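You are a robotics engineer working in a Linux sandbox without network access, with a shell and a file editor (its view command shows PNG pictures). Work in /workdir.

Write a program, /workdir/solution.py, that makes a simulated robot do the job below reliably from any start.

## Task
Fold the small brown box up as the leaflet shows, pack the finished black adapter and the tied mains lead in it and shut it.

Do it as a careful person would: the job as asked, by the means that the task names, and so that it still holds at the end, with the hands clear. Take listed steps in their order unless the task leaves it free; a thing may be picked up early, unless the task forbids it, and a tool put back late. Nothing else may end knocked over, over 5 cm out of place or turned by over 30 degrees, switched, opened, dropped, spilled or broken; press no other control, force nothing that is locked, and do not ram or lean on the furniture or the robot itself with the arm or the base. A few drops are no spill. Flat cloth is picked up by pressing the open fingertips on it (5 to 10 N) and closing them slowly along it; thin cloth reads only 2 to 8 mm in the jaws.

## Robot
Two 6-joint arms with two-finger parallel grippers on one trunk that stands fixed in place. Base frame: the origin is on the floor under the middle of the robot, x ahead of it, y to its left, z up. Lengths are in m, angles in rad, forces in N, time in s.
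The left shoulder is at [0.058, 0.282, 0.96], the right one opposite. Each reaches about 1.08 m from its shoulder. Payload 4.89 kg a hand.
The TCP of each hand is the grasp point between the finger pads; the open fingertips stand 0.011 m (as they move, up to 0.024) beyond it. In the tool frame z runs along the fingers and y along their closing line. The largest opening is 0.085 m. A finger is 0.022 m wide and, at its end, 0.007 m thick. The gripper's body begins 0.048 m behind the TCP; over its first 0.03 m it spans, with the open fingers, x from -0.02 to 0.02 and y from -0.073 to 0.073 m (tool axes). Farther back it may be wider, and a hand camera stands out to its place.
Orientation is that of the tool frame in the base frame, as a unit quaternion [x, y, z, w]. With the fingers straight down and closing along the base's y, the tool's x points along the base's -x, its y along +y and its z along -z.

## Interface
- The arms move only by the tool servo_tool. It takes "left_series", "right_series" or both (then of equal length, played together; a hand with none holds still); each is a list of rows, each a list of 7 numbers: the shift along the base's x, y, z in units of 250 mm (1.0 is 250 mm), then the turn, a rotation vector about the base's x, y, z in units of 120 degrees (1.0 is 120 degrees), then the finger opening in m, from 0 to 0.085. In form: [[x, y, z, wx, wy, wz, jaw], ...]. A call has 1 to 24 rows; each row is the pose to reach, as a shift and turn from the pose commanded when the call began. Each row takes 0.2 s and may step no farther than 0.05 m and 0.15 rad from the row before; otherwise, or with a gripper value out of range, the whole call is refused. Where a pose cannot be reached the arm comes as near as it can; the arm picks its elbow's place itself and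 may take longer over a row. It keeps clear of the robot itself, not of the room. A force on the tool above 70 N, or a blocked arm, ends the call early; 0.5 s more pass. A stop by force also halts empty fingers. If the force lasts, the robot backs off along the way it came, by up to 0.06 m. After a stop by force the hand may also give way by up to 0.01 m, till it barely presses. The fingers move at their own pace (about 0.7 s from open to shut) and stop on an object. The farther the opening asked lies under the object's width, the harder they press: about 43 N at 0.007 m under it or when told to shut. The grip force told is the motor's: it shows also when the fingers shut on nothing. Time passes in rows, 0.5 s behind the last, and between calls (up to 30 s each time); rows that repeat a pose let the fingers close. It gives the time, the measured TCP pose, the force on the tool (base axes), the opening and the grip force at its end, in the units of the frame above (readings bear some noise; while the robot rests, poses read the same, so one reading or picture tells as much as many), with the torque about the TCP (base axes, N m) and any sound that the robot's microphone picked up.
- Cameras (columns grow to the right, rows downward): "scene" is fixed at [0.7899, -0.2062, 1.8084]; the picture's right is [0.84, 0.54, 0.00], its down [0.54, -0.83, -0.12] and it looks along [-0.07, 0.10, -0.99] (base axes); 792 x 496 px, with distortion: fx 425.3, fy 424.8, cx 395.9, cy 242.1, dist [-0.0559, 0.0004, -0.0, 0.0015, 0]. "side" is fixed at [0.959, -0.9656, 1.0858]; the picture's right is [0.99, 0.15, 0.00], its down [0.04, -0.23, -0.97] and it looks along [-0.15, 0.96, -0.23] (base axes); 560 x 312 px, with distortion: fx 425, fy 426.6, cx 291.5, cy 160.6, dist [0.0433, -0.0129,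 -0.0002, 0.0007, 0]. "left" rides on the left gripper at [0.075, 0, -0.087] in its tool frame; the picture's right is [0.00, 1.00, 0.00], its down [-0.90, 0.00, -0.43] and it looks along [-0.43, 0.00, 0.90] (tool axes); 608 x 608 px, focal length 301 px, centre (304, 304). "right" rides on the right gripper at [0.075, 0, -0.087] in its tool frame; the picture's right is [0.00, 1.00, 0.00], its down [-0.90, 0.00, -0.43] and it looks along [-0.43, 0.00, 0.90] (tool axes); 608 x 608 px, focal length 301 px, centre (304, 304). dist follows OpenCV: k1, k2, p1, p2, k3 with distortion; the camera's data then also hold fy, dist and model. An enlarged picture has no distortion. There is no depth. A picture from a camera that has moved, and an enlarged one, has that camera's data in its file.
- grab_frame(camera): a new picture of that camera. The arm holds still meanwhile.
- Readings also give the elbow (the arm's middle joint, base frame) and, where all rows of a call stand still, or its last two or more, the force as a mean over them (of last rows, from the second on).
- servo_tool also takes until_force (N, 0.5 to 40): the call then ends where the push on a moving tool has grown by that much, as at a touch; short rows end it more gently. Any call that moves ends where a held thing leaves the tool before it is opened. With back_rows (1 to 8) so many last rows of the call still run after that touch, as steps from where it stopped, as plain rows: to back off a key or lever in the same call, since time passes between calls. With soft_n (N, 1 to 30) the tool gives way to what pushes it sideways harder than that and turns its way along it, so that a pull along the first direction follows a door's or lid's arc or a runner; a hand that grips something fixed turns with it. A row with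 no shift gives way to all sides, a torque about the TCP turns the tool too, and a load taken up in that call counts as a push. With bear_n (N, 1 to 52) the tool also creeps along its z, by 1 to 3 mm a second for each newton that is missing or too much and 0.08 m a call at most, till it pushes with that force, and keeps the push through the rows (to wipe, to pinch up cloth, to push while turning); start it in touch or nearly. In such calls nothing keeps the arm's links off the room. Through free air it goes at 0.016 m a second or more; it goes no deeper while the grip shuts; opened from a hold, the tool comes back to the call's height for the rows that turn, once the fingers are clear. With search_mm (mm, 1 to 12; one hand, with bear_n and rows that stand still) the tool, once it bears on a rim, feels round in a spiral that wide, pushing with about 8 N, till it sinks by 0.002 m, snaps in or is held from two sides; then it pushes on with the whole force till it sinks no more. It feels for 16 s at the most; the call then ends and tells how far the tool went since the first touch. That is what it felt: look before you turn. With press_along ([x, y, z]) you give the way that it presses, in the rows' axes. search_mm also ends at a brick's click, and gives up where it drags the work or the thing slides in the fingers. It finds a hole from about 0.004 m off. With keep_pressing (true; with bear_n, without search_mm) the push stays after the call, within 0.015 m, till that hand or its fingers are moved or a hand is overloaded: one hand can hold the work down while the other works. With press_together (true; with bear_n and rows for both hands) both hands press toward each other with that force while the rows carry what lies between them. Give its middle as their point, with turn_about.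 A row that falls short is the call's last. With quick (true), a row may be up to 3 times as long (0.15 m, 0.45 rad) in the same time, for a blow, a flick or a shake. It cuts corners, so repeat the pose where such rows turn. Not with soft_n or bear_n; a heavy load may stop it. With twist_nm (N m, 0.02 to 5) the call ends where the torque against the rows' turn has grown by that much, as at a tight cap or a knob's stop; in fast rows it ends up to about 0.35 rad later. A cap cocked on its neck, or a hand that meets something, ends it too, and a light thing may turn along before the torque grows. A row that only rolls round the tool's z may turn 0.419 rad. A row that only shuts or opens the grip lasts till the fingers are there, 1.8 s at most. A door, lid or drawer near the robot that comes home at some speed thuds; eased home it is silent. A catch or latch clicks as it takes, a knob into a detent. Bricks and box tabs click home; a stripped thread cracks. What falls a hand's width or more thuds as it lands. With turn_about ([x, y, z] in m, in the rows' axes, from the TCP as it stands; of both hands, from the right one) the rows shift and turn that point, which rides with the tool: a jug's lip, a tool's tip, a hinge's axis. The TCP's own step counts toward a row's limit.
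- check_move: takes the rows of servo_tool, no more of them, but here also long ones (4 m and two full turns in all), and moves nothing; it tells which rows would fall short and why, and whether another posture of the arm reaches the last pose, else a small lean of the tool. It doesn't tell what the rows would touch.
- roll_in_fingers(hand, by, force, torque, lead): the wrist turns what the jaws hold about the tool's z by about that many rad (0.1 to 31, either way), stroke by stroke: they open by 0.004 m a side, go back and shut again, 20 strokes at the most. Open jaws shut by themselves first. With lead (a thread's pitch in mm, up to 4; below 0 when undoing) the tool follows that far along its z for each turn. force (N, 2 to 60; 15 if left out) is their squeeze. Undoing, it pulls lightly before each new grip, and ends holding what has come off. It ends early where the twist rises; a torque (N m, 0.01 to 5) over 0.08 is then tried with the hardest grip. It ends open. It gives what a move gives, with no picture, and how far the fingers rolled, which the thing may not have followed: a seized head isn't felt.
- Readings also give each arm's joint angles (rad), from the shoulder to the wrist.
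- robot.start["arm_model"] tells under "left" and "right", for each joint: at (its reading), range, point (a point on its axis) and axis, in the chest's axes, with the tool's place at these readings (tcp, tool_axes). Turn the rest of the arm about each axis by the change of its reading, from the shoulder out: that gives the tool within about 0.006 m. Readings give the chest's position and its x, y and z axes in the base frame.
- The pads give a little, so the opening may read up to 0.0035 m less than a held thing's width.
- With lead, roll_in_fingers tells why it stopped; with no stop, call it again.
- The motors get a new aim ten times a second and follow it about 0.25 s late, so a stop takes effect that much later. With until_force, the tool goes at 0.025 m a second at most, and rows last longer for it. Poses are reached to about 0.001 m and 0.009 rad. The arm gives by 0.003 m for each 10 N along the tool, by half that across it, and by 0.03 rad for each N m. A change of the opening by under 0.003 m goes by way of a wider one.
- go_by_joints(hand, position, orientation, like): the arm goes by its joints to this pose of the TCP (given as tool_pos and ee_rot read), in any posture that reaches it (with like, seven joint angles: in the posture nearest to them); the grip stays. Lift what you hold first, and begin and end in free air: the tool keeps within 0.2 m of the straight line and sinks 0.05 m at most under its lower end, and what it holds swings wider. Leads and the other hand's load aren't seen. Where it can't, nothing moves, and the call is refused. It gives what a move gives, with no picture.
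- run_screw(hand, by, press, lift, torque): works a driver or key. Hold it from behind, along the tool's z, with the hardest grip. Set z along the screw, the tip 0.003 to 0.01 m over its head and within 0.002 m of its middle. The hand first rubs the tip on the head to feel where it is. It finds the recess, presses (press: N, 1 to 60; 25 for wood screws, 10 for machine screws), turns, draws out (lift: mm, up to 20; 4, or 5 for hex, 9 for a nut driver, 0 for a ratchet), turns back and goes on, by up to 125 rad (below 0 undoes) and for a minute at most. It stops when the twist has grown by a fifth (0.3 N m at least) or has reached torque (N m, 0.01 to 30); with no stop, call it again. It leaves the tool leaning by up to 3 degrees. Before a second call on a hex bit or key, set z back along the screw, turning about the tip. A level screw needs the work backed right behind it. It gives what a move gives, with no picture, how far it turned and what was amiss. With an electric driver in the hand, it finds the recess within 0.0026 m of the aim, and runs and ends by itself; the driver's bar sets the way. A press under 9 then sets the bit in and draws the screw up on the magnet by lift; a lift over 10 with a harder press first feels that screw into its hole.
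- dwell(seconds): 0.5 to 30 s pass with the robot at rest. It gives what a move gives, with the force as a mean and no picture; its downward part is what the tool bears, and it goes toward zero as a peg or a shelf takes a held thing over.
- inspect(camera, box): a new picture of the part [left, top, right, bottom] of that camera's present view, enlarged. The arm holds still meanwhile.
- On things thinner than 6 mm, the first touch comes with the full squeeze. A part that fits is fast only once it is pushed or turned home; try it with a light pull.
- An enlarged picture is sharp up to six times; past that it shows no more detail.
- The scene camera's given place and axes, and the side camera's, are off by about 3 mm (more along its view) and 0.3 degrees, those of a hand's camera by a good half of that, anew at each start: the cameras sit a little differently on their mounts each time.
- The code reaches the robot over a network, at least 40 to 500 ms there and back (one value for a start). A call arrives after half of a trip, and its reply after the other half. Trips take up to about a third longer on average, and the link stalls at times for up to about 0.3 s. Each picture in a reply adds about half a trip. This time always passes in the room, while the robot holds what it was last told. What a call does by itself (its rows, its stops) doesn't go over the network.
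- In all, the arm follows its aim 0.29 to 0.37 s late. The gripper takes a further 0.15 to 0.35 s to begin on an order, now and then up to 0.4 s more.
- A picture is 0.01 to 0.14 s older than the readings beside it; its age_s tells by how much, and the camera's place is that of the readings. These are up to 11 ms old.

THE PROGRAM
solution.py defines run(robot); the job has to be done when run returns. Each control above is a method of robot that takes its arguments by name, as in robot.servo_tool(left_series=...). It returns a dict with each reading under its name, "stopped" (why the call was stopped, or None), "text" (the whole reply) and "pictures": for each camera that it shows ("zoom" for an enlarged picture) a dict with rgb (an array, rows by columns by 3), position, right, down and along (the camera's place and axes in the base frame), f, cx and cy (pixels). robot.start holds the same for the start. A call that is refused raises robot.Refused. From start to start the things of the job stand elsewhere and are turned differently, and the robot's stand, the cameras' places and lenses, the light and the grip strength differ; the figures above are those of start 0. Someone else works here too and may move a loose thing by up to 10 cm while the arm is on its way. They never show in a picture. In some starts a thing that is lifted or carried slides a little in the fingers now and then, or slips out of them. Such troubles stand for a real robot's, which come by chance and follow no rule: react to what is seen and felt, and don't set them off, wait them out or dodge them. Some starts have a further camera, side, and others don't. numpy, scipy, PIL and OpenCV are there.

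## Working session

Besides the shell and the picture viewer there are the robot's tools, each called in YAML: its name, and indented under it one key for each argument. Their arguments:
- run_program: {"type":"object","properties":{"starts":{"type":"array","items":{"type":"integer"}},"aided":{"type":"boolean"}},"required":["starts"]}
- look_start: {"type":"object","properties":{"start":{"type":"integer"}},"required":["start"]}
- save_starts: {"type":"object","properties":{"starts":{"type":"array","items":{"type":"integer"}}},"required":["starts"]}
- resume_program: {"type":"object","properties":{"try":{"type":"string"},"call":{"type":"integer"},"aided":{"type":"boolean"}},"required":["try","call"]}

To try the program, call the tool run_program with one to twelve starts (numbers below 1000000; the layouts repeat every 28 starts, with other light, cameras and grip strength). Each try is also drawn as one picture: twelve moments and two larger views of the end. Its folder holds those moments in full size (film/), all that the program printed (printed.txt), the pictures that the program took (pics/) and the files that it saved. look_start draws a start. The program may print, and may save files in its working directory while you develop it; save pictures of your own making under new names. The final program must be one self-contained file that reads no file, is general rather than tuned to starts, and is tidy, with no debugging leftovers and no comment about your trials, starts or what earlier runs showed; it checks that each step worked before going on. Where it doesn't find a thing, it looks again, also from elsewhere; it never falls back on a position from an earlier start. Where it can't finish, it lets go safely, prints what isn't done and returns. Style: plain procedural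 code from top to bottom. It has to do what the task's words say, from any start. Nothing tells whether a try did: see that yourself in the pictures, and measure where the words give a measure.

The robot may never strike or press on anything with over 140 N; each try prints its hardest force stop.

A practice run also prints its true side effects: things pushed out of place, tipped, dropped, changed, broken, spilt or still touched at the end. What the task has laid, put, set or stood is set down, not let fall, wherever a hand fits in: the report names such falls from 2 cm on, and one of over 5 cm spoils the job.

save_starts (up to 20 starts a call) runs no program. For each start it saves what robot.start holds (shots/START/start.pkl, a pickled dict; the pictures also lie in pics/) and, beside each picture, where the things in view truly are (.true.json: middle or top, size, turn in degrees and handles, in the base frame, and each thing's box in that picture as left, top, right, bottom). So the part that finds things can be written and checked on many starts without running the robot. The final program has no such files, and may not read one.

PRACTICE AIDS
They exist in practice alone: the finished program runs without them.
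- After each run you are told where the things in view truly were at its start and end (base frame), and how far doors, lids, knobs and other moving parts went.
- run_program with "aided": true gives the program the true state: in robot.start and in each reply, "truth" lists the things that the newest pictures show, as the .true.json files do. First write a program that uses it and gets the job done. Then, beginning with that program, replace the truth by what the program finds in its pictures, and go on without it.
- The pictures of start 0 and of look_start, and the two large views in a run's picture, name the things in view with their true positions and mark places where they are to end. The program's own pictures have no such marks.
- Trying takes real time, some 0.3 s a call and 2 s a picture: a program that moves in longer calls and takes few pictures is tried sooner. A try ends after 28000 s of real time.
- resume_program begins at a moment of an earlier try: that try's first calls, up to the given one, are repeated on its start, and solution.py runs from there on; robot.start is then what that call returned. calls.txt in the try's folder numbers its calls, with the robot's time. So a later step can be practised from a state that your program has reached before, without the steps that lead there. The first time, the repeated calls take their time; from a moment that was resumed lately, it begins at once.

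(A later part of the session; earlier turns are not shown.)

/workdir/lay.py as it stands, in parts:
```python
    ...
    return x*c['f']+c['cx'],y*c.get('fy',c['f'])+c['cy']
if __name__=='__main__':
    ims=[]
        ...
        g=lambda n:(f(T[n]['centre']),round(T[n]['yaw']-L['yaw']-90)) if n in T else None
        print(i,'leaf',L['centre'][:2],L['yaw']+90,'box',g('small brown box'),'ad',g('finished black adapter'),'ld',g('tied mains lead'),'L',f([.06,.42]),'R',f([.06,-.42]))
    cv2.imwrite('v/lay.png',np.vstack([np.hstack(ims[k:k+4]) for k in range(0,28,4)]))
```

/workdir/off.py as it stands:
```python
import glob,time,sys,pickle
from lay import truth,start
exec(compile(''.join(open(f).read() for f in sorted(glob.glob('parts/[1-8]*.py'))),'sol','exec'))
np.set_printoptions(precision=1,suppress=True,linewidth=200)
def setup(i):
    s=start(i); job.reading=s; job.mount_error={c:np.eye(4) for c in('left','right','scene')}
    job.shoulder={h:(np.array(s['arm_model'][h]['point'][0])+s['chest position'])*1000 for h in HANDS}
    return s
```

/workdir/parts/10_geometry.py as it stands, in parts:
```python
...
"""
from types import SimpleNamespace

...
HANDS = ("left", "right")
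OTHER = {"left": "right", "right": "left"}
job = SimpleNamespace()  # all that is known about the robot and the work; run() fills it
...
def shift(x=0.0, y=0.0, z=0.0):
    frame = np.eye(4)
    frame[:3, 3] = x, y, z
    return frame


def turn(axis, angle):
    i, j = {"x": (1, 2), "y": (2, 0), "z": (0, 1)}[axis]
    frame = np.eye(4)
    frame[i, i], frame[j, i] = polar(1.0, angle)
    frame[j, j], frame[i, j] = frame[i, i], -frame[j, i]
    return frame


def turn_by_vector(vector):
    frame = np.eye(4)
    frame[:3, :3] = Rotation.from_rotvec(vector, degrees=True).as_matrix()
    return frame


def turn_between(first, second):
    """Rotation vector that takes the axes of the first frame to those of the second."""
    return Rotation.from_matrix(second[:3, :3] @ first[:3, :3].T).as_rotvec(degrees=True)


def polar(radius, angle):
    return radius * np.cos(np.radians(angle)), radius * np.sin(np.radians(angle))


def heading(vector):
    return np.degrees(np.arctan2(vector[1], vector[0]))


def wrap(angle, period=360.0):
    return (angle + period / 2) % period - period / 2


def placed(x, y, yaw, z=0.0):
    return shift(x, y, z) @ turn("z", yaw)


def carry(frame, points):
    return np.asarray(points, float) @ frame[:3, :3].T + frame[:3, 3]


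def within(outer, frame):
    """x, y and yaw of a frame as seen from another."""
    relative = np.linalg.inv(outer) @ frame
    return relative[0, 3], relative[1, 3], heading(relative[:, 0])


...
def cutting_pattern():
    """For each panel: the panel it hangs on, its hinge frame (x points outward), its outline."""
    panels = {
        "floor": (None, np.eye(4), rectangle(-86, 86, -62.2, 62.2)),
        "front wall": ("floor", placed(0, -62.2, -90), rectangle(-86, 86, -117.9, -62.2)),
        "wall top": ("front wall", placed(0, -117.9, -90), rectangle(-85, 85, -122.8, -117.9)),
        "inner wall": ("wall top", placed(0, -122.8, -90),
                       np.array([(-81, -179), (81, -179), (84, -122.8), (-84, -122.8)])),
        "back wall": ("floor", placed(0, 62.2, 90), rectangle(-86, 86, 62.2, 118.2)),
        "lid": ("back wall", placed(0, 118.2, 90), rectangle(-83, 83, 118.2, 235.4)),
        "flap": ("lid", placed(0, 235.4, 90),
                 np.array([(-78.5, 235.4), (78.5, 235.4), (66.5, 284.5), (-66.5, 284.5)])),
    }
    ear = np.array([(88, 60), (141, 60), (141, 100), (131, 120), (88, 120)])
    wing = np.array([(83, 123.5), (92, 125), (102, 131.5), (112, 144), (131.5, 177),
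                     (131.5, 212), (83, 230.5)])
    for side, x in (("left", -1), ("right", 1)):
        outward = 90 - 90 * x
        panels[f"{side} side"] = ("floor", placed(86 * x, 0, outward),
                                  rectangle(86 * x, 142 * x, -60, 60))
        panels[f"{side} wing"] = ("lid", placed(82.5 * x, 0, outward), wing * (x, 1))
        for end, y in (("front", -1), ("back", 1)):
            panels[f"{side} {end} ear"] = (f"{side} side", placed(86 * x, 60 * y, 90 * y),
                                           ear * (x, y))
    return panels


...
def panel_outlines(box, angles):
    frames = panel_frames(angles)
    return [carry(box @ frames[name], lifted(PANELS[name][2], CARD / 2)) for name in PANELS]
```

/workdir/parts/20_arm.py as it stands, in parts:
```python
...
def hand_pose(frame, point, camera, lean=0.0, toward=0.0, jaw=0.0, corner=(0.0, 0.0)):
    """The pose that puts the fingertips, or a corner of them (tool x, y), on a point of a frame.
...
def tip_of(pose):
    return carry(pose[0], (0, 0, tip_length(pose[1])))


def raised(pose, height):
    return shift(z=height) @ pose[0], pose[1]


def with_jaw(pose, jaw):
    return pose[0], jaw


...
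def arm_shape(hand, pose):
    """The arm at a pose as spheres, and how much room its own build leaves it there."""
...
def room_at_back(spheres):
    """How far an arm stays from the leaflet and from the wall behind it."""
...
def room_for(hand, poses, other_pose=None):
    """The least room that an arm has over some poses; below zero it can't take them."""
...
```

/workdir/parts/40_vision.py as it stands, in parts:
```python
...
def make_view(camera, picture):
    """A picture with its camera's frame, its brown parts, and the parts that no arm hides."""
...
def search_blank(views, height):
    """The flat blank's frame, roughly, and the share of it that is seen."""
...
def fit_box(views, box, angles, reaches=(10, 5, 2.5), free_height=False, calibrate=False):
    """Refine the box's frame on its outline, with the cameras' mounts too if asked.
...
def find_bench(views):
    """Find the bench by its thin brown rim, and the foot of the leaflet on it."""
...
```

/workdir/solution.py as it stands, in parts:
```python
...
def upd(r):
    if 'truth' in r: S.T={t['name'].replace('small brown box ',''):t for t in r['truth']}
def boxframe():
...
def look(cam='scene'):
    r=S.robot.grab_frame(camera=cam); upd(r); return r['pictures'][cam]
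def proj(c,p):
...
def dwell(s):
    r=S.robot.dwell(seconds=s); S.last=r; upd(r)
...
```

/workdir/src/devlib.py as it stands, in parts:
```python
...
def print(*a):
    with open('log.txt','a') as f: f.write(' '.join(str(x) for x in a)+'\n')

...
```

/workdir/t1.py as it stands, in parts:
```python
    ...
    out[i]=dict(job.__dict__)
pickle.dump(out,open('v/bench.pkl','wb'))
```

```bash
cd /workdir; cat > t2.py <<'E'
from off import *
B=pickle.load(open('v/bench.pkl','rb'))
def edge(box,name,along,cam,a,R,lean=0,rise=0):
    x,z=polar(R,a); return hand_pose(box@PANELS[name][1],(x,along,z+rise),cam,lean,0,0,(-11 if cam==0 else 11,0))
def fork(box,s,e,flip,a,j=2.5):
    return hand_pose(box@shift(86*s,60*e)@turn('y',3*s)@turn('z',s*e*a),(0,38*e,30),90+flip,jaw=j)
def holdp(box,end,y,cam,lean=40): return hand_pose(box,(0,y,4),cam,lean,90*end)
def ops(box,hand):
    R={}
    def best(name,opts):
        r=[(min(room_for(hand[e],ps,hp),room_for(hand[-e],[hp])),hand[e][0]) for e,ps,hp in opts]; R[name]=max(r)
    far=1 if box[:3,0]@job.bench[:3,0]>0 else -1
    for s,sn in((far,'F'),(-far,'N')):
        n='right' if s>0 else 'left'
        best(sn+'s',[(e,[edge(box,n+' side',s*e*10,c,*k) for k in((0,64),(0,64,0,90),(32,55,10),(160,42))],holdp(box,-e,-45*e,90+90*far)) for e in(1,-1) for c in(0,180)])
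        for E in(1,-1): best(sn+'e%+d'%E,[(e,[fork(box,s,E,f,a,j) for a,j in((0,60),(75,2),(150,2))],holdp(box,-e,-45*e if E==e else -165*e,90+90*far)) for e in(1,-1) for f in(0,180)])
        best(sn+'w',[(e,[edge(box,n+' wing',s*194,c,*k) for k in((0,57),(0,57,0,90),(32,48,10),(155,35))],holdp(box,-e,188-38*e,90+90*far,30)) for e in(1,-1) for c in(0,180)])
    best('fw',[(-1,[edge(box,'front wall',0,0,*k) for k in((0,124),(0,124,0,90),(90,46,40))]+[hand_pose(box,(0,y,z),c,l,-90,50) for y,z,l in((-130,58,60),(-50,70,60),(-60,10,0),(-60,90,0))],holdp(box,1,45,90+90*far)) for c in(0,180)])
    best('bw',[(1,[edge(box,'back wall',0,0,*k) for k in((0,230),(0,230,0,90),(28,196,40),(100,197,30))],holdp(box,-1,0,-90,20))])
    best('sh',[(1,[hand_pose(box,(0,-10,90),90,35,90)],hand_pose(box,(0,-60,72),-90,35,-90))])
    return R
if __name__=='__main__':
  for i in map(int,sys.argv[1:]):
    job.__dict__.update(B[i]); rev=job.box[:3,0]@job.bench[:3,0]<0; hand={1:'right',-1:'left'} if rev else {1:'left',-1:'right'}
    for u in(160,200):
      for v in(-80,0,80,160):
        box=job.bench@placed(u,v,180*rev)@shift(y=-BLANK_MIDDLE)
        print(i,u,v,' '.join(f'{k}:{r[1]}{r[0]:.0f}' for k,r in ops(box,hand).items()))
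E
python3 t2.py 8 6 1 2 9
```

```text
8 160 -80 Fs:r31 Fe+1:r59 Fe-1:r44 Fw:r12 Ns:r-28 Ne+1:r7 Ne-1:r57 Nw:l-35 fw:r43 bw:l11 sh:l-5
8 160 0 Fs:r31 Fe+1:r59 Fe-1:r69 Fw:l22 Ns:r-63 Ne+1:r6 Ne-1:r39 Nw:l-4 fw:r45 bw:l49 sh:l40
8 160 80 Fs:r31 Fe+1:r59 Fe-1:r69 Fw:l22 Ns:l-54 Ne+1:l31 Ne-1:r15 Nw:l22 fw:r45 bw:l55 sh:l40
8 160 160 Fs:r31 Fe+1:l69 Fe-1:r64 Fw:l23 Ns:l-35 Ne+1:l65 Ne-1:r3 Nw:l22 fw:r45 bw:l55 sh:l40
8 200 -80 Fs:r-6 Fe+1:r42 Fe-1:r40 Fw:r4 Ns:r2 Ne+1:r48 Ne-1:r40 Nw:l-4 fw:r40 bw:l-6 sh:l-21
8 200 0 Fs:r-6 Fe+1:r42 Fe-1:r42 Fw:r4 Ns:r-37 Ne+1:r47 Ne-1:r69 Nw:l22 fw:r45 bw:l55 sh:l40
8 200 80 Fs:r-6 Fe+1:r42 Fe-1:r42 Fw:l14 Ns:l-29 Ne+1:r65 Ne-1:r55 Nw:l22 fw:r45 bw:l55 sh:l40
8 200 160 Fs:r-6 Fe+1:r42 Fe-1:r42 Fw:l23 Ns:l3 Ne+1:l69 Ne-1:r44 Nw:l22 fw:r45 bw:l55 sh:l40
6 160 -80 Fs:r31 Fe+1:r59 Fe-1:r57 Fw:r12 Ns:r-51 Ne+1:r3 Ne-1:r52 Nw:l-18 fw:r45 bw:l44 sh:l38
6 160 0 Fs:r31 Fe+1:r59 Fe-1:r69 Fw:l23 Ns:r-67 Ne+1:r16 Ne-1:r28 Nw:l21 fw:r45 bw:l55 sh:l40
6 160 80 Fs:r31 Fe+1:r59 Fe-1:r69 Fw:l23 Ns:l-47 Ne+1:l49 Ne-1:r5 Nw:l22 fw:r45 bw:l55 sh:l40
6 160 160 Fs:r31 Fe+1:l69 Fe-1:r46 Fw:l23 Ns:l-11 Ne+1:l69 Ne-1:l15 Nw:l22 fw:r45 bw:l55 sh:l40
6 200 -80 Fs:r15 Fe+1:r59 Fe-1:r65 Fw:r12 Ns:r-22 Ne+1:r44 Ne-1:r69 Nw:l16 fw:r45 bw:l35 sh:l21
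6 200 0 Fs:r17 Fe+1:r59 Fe-1:r63 Fw:l22 Ns:l-43 Ne+1:r55 Ne-1:r66 Nw:l22 fw:r45 bw:l55 sh:l40
6 200 80 Fs:r19 Fe+1:r59 Fe-1:r65 Fw:l22 Ns:l-11 Ne+1:l69 Ne-1:r46 Nw:l22 fw:r45 bw:l55 sh:l40
6 200 160 Fs:r21 Fe+1:l63 Fe-1:r44 Fw:l22 Ns:l22 Ne+1:l69 Ne-1:r47 Nw:l22 fw:r45 bw:l55 sh:l40
1 160 -80 Fs:r23 Fe+1:r59 Fe-1:r39 Fw:r12 Ns:r31 Ne+1:r65 Ne-1:r65 Nw:l22 fw:r-80 bw:l45 sh:l40
1 160 0 Fs:r23 Fe+1:r59 Fe-1:r53 Fw:l22 Ns:r31 Ne+1:r65 Ne-1:r69 Nw:l22 fw:r-18 bw:l50 sh:l40
1 160 80 Fs:r20 Fe+1:r59 Fe-1:r69 Fw:l22 Ns:l31 Ne+1:r65 Ne-1:r69 Nw:l22 fw:r40 bw:l55 sh:l40
1 160 160 Fs:r18 Fe+1:r59 Fe-1:r68 Fw:l23 Ns:l31 Ne+1:r65 Ne-1:r69 Nw:l22 fw:r45 bw:l55 sh:l40
1 200 -80 Fs:r-13 Fe+1:r32 Fe-1:r26 Fw:r-9 Ns:r31 Ne+1:r65 Ne-1:r33 Nw:l22 fw:r-105 bw:l47 sh:l22
1 200 0 Fs:r-10 Fe+1:r30 Fe-1:r36 Fw:r-10 Ns:r31 Ne+1:r65 Ne-1:r69 Nw:l22 fw:r-46 bw:l53 sh:l40
1 200 80 Fs:r-10 Fe+1:r27 Fe-1:r33 Fw:r1 Ns:l31 Ne+1:r65 Ne-1:r69 Nw:l22 fw:r11 bw:l55 sh:l40
1 200 160 Fs:r-12 Fe+1:r27 Fe-1:r31 Fw:l23 Ns:l31 Ne+1:r65 Ne-1:r69 Nw:l22 fw:r45 bw:l55 sh:l40
2 160 -80 Fs:l-19 Fe+1:r30 Fe-1:r-29 Fw:l23 Ns:r31 Ne+1:r65 Ne-1:r69 Nw:l22 fw:r-114 bw:l55 sh:l-6
2 160 0 Fs:l31 Fe+1:r42 Fe-1:r-1 Fw:l23 Ns:l31 Ne+1:r65 Ne-1:r69 Nw:l22 fw:r-63 bw:l55 sh:l36
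2 160 80 Fs:l31 Fe+1:l69 Fe-1:r22 Fw:l23 Ns:r31 Ne+1:r65 Ne-1:r69 Nw:l22 fw:r-15 bw:l55 sh:l40
2 160 160 Fs:l31 Fe+1:l69 Fe-1:l58 Fw:l23 Ns:r31 Ne+1:r65 Ne-1:r69 Nw:l22 fw:r28 bw:l22 sh:l40
2 200 -80 Fs:l-38 Fe+1:r-10 Fe-1:r-66 Fw:l22 Ns:r31 Ne+1:r65 Ne-1:r69 Nw:l22 fw:r-145 bw:l30 sh:l-39
2 200 0 Fs:l4 Fe+1:l4 Fe-1:r-39 Fw:l22 Ns:r31 Ne+1:r65 Ne-1:r69 Nw:l22 fw:r-95 bw:l55 sh:l1
2 200 80 Fs:l29 Fe+1:l39 Fe-1:l-16 Fw:l23 Ns:r31 Ne+1:r65 Ne-1:r69 Nw:l22 fw:r-49 bw:l55 sh:l36
2 200 160 Fs:l31 Fe+1:l68 Fe-1:l22 Fw:l23 Ns:r31 Ne+1:r65 Ne-1:r69 Nw:l22 fw:r-7 bw:l52 sh:l40
9 160 -80 Fs:r31 Fe+1:r67 Fe-1:r59 Fw:r20 Ns:l31 Ne+1:r69 Ne-1:r65 Nw:r22 fw:l45 bw:r12 sh:r40
9 160 0 Fs:r31 Fe+1:r69 Fe-1:r59 Fw:r22 Ns:l31 Ne+1:r69 Ne-1:r65 Nw:r22 fw:l45 bw:r55 sh:r40
9 160 80 Fs:l31 Fe+1:r69 Fe-1:r59 Fw:r22 Ns:r31 Ne+1:r69 Ne-1:r65 Nw:r22 fw:l45 bw:r55 sh:r40
9 160 160 Fs:r31 Fe+1:r67 Fe-1:l67 Fw:r22 Ns:r31 Ne+1:r69 Ne-1:l28 Nw:r22 fw:l-16 bw:r55 sh:r40
9 200 -80 Fs:r12 Fe+1:r60 Fe-1:r59 Fw:r-16 Ns:l31 Ne+1:r69 Ne-1:r65 Nw:r22 fw:l45 bw:r-16 sh:r40
9 200 0 Fs:r11 Fe+1:r60 Fe-1:r59 Fw:r17 Ns:l31 Ne+1:r69 Ne-1:r65 Nw:r22 fw:l45 bw:r39 sh:r40
9 200 80 Fs:r10 Fe+1:r59 Fe-1:l65 Fw:r22 Ns:l31 Ne+1:r69 Ne-1:r65 Nw:r22 fw:l45 bw:r55 sh:r40
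9 200 160 Fs:r31 Fe+1:r58 Fe-1:l69 Fw:r21 Ns:r31 Ne+1:r69 Ne-1:l28 Nw:r22 fw:l-6 bw:r55 sh:r40
```

```bash
cd /workdir/parts; cat > 30_motion.py <<'E'
# ---------------------------------------------------------------- moving

ROW_STEP, ROW_TURN, ROWS_A_CALL = 42.0, 8.3, 24


def measured_pose(hand):
    frame = shift(*np.multiply(job.reading[f"{hand}_tool_pos"], 1000))
    frame[:3, :3] = Rotation.from_quat(job.reading[f"{hand}_ee_rot"]).as_matrix()
    return frame, float(np.clip(job.reading[f"{hand}_gripper_width"] * 1000, 0, 85))


def force_on(hand):
    return np.array(job.reading[f"{hand}_contact_force"])


def between(first, second, share):
    frame = turn_by_vector(share * turn_between(first, second)) @ first
    frame[:3, 3] = first[:3, 3] + share * (second[:3, 3] - first[:3, 3])
    return frame


def cut_into_rows(paths, step):
    """Rows {hand: pose} that take the hands through their paths, pose by pose together."""
    rows, last = [], {hand: job.aim[hand] for hand in paths}
    for index in range(max(map(len, paths.values()))):
        goal = {hand: path[min(index, len(path) - 1)] for hand, path in paths.items()}
        count = 1 + int(max(max(np.linalg.norm((goal[hand][0] - last[hand][0])[:3, 3]) / step,
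                                np.linalg.norm(turn_between(last[hand][0], goal[hand][0])) / ROW_TURN)
                            for hand in paths))
        rows += [{hand: (between(last[hand][0], goal[hand][0], (part + 1) / count), goal[hand][1])
                  for hand in paths} for part in range(count)]
        last = goal
    return rows


def servo_row(origin, pose):
    return [*((pose[0] - origin[0])[:3, 3] / 250).tolist(),
            *(turn_between(origin[0], pose[0]) / 120).tolist(), float(pose[1]) / 1000]


def follow(paths, step=ROW_STEP, rest=0, carrying=False, **options):
    """Take one or both hands through lists of poses. Gives why the move was stopped, or None.

    Card that leaves the jaws is no reason to stop; a thing that is being carried is."""
    rows = cut_into_rows(paths, step)
    rows += rows[-1:] * rest
    while rows:
        batch = rows[:ROWS_A_CALL]
        series = {f"{hand}_series": [servo_row(job.aim[hand], row[hand]) for row in batch] for hand in paths}
        job.reading = job.robot.servo_tool(**series, **options)
        job.clicked |= "click" in job.reading["text"]
        stopped = job.reading["stopped"]
        if not stopped:
            job.aim.update(batch[-1])
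            rows = rows[len(batch):]
            continue
        number = re.search(r"row (\d+)", stopped)
        done = min(int(number[1]), len(batch)) if number else len(batch)
        for hand in paths:
            job.aim[hand] = with_jaw(measured_pose(hand), batch[done - 1][hand][1])
        if carrying or "left the tool" not in stopped:
            return stopped
        rows = rows[done - 1:] if done > 1 else rows[1:]
    return None


def move(hand, *poses, **options):
    return follow({hand: poses}, **options)


def wait(seconds):
    job.reading = job.robot.dwell(seconds=seconds)


def lean_and_roll(hand, pose):
    """A pose's lean as a rotation vector, and its camera's heading on the wrist's own range."""
    along = pose[0][:3, 2]
    lean = np.array([*polar(np.degrees(np.arccos(np.clip(-along[2], -1, 1))), heading(-along) + 90), 0])
    camera = heading((turn_by_vector(-lean) @ pose[0])[:, 0])
    wrist = carry(pose[0], (0, 0, -WRIST_TO_TCP))
    homeward = 180 + heading(wrist - job.shoulder[hand])
    homeward += np.sign(job.shoulder[hand][1]) * heading((np.hypot(*(wrist - job.shoulder[hand])[:2]), WRIST_ASIDE))
    return np.r_[lean, homeward + wrap(camera - homeward)]


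def route(hand, goal, height, aside):
    """Up to a height over the bench, across with a bow to one side, and down to the goal."""
    start = job.aim[hand]
    tips = [np.maximum(tip_of(pose), (-np.inf, -np.inf, job.bench[2, 3] + height)) for pose in (start, goal)]
    turns = [lean_and_roll(hand, pose) for pose in (start, goal)]
    count = 1 + int(max(np.linalg.norm(tips[1] - tips[0]) / ROW_STEP, np.linalg.norm(aside) / 15,
                        np.linalg.norm(turns[1] - turns[0]) / (ROW_TURN - 0.5)))
    path = [raised(start, tips[0][2] - tip_of(start)[2])]
    for share in np.arange(1, count + 1) / count:
        *lean, camera = turns[0] + share * (turns[1] - turns[0])
        tip = tips[0] + share * (tips[1] - tips[0]) + np.sin(np.pi * share) * aside
        path.append(hand_pose(shift(*tip) @ turn_by_vector(lean), (0, 0, 0), camera, jaw=goal[1]))
    return path + [goal]


def first_with_room(choices, room_of, wanted):
    """The first of some choices that has the room wanted, else the roomiest; and its room."""
    best = (None, -np.inf)
    for choice in choices:
        room = room_of(choice)
        if room >= wanted:
            return choice, room
        if room > best[1]:
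            best = choice, room
    return best


def travel(hand, goal, height=None, **options):
    """Take a hand through free air, round the other arm and the leaflet, to a pose."""
    height = box_top() + 35 if height is None else height
    other = measured_pose(OTHER[hand])
    bows = [(0, 0, 0), (0, 0, 80)] + [(*polar(size, angle), rise) for size, rise in ((70, 0), (150, 40), (250, 100))
                                      for angle in range(0, 360, 45)]
    wanted = min(15, room_for(hand, [job.aim[hand], goal], other) - 8)
    path, _ = first_with_room((route(hand, goal, height, np.array(bow)) for bow in bows),
                              lambda path: room_for(hand, path[1:-2] or path, other), wanted)
    stopped = follow({hand: path}, rest=1, **options)
    measured, (aim, jaw) = measured_pose(hand)[0], job.aim[hand]
    job.aim[hand] = between(aim, measured, 0.4 if np.linalg.norm((measured - aim)[:3, 3]) < 3 else 1), jaw
    return stopped


def box_top():
    return max(outline[:, 2].max() for outline in panel_outlines(np.eye(4), job.angles))


E
sed -i 's/^from types import SimpleNamespace/import re\nfrom types import SimpleNamespace/' 10_geometry.py
cd ..; cat > dev.py <<'E'

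import pickle,traceback,builtins,time
np.set_printoptions(precision=1,suppress=True,linewidth=200)
def log(*a):
    with open('log.txt','a') as f: f.write(' '.join(('%.2f'%x if isinstance(x,float) else str(x)) for x in a)+'\n')
print=log
AB={'left side':'LS','right side':'RS','left front ear':'LF','right front ear':'RF','left back ear':'LB','right back ear':'RB','front wall':'FW','wall top':'WT','inner wall':'IW','back wall':'BW','lid':'LID','left lid wing':'LW','right lid wing':'RW','lid flap':'FL'}
TR={}; OA={}
def upd(r):
    for t in r.get('truth',[]): TR[t['name'].replace('small brown box ','')]=t
def dangs():
    o=[]
    for n,a in AB.items():
        if n in TR and abs(TR[n]['now']-OA.get(a,0))>=1: OA[a]=TR[n]['now']; o.append('%s=%.0f'%(a,OA[a]))
    return ' '.join(o)
class Spy:
    def __init__(s,r): s.r=r; s.start=r.start; s.Refused=r.Refused; s.n=0; upd(r.start)
    def __getattr__(s,k):
        def f(**kw):
            r=getattr(s.r,k)(**kw); s.n+=1; upd(r)
            st=[x for x in traceback.extract_stack()[:-1] if x.name not in('follow','move','<lambda>','look','wait','<listcomp>')][-2:]
            where='>'.join(x.name for x in st)
            if k in('grab_frame','inspect'):
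                pickle.dump(dict(pic={c:{a:b for a,b in p.items()} for c,p in r['pictures'].items()},job={a:b for a,b in job.__dict__.items() if a!='robot'},truth=dict(TR),where=where),open('p%03d.pkl'%s.n,'wb'))
                log('   .',s.n,where,'pic',kw['camera'],dangs())
            elif k!='check_move':
                ex=' | '.join(l for l in r['text'].split('\n') if not l.startswith(('t:','left_','right_','chest','left joints','right joints','stops so')))[:170]
                o=''
                for h in HANDS:
                    if h+'_series' in kw:
                        old=job.reading; job.reading=r; I=np.linalg.inv(job.box)
                        o+=' %s %s F%s j%.1f'%(h[0],carry(I,tip_of(measured_pose(h))),I[:3,:3]@force_on(h),measured_pose(h)[1]); job.reading=old
                log('   !' if ex else '   .',s.n,'%.0f'%r['t'],where,re.sub(r' +',' ',o),dangs(),ex)
            return r
        return f
_run=run
def run(robot):
    try: _run(Spy(robot))
    except Exception: log(traceback.format_exc())
E
cat > b.sh <<'E'
#!/bin/bash
# dev build: parts 1-8 + given run + spy
cat parts/[1-8]*.py ${1:--} dev.py > solution.py; python3 -m py_compile solution.py
E
chmod +x b.sh; ./b.sh <<'E'
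def run(robot):
    job.robot,job.reading,job.clicked,job.angles=robot,robot.start,False,{}
    job.mount_error={c:np.eye(4) for c in('left','right','scene')}
    job.shoulder={h:(np.array(robot.start['arm_model'][h]['point'][0])+robot.start['chest position'])*1000 for h in HANDS}
    job.aim={h:measured_pose(h) for h in HANDS}
    vs=[make_view(c,robot.start['pictures'][c]) for c in('scene','left','right')]
    box,sc=search_blank(vs,740); job.box,q=fit_box(vs,box,{},free_height=True,calibrate=True); find_bench(vs[:1])
    sg={'left':1,'right':-1}
    def tb(): t=TR['small brown box']; return t['centre'],t['yaw']
    for h in HANDS: travel(h,hand_pose(job.bench,(215,220*sg[h],350),180,jaw=85),200)
    for c in('left','right','scene'): look(c)
    # reach model against check_move
    rng=np.random.default_rng(0); n=0
    while n<40:
        h='right'; p=hand_pose(np.eye(4),(rng.uniform(230,420),rng.uniform(-700,-150),rng.uniform(745,830)),rng.choice([0,90,180,270]))
        if rng.random()<.5: p=hand_pose(shift(*tip_of(job.aim['left'])),rng.uniform(-130,130,3)*[1,1,.3]+[0,-60,0],180)
        path=route(h,p,200,np.zeros(3)); path=path[::max(1,len(path)//20+1)]+[p]; r0=room_for(h,[p],job.aim['left']); r1=room_for(h,path,job.aim['left'])
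        if not -30<r0<40 or r1<r0-1 or room_at_back(arm_shape(h,p)[0])<40: continue
        n+=1; r=robot.check_move(right_series=[servo_row(job.aim[h],q) for q in path]); log('chk %.0f own %.0f'%(r0,arm_shape(h,p)[1]),r['text'][:150].replace('\n',' '))
    u,v,_=within(job.bench,job.box@shift(y=52))
    for h in HANDS: travel(h,hand_pose(job.bench,(u+50,v+130*sg[h],240),180),200)
    for c in('left','right'): look(c)
    for h in HANDS: travel(h,hand_pose(job.bench,(u,v+130*sg[h],240),90*sg[h]),200)
    for c in('left','right'): look(c)
    for h,n in(('left','tied mains lead'),('right','finished black adapter')):
        t=TR[n]; f=placed(t['centre'][0]*1000,t['centre'][1]*1000,t['yaw']+90*(h=='right'),job.box[2,3])
        p=max([hand_pose(f@turn('z',c),(-30,0,130),0,jaw=85) for c in(0,180)],key=lambda p:room_for(h,[p],job.aim[OTHER[h]]))
        travel(h,p,130); look(h)
    look('scene'); log('before',tb())
    h='right'; mid=job.box@shift(y=30); cam=heading(job.bench[:,0])-heading(mid[:,0])+180
    d=job.bench[:3,:3]@[-20,0,0]
    P=lambda z,k=0,a=0:hand_pose(shift(*d*k)@mid,(0,0,z),cam+a,jaw=80)
    travel('left',hand_pose(job.bench,(215,300,250),180,jaw=85),200)
    travel(h,P(12),100); look(h); move(h,P(-8),until_force=4); move(h,raised(job.aim[h],-3),rest=2); log(tb())
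    z=carry(np.linalg.inv(job.box),tip_of(job.aim[h]))[2]
    move(h,P(z,1),step=5); log('shifted',tb())
    move(h,P(z,1,-5),P(z,1,-10),P(z,1,-15)); log('turned',tb(),job.reading['right_ft_torque'])
    move(h,P(50,1,-15))
E
```

```text
(no output)
```

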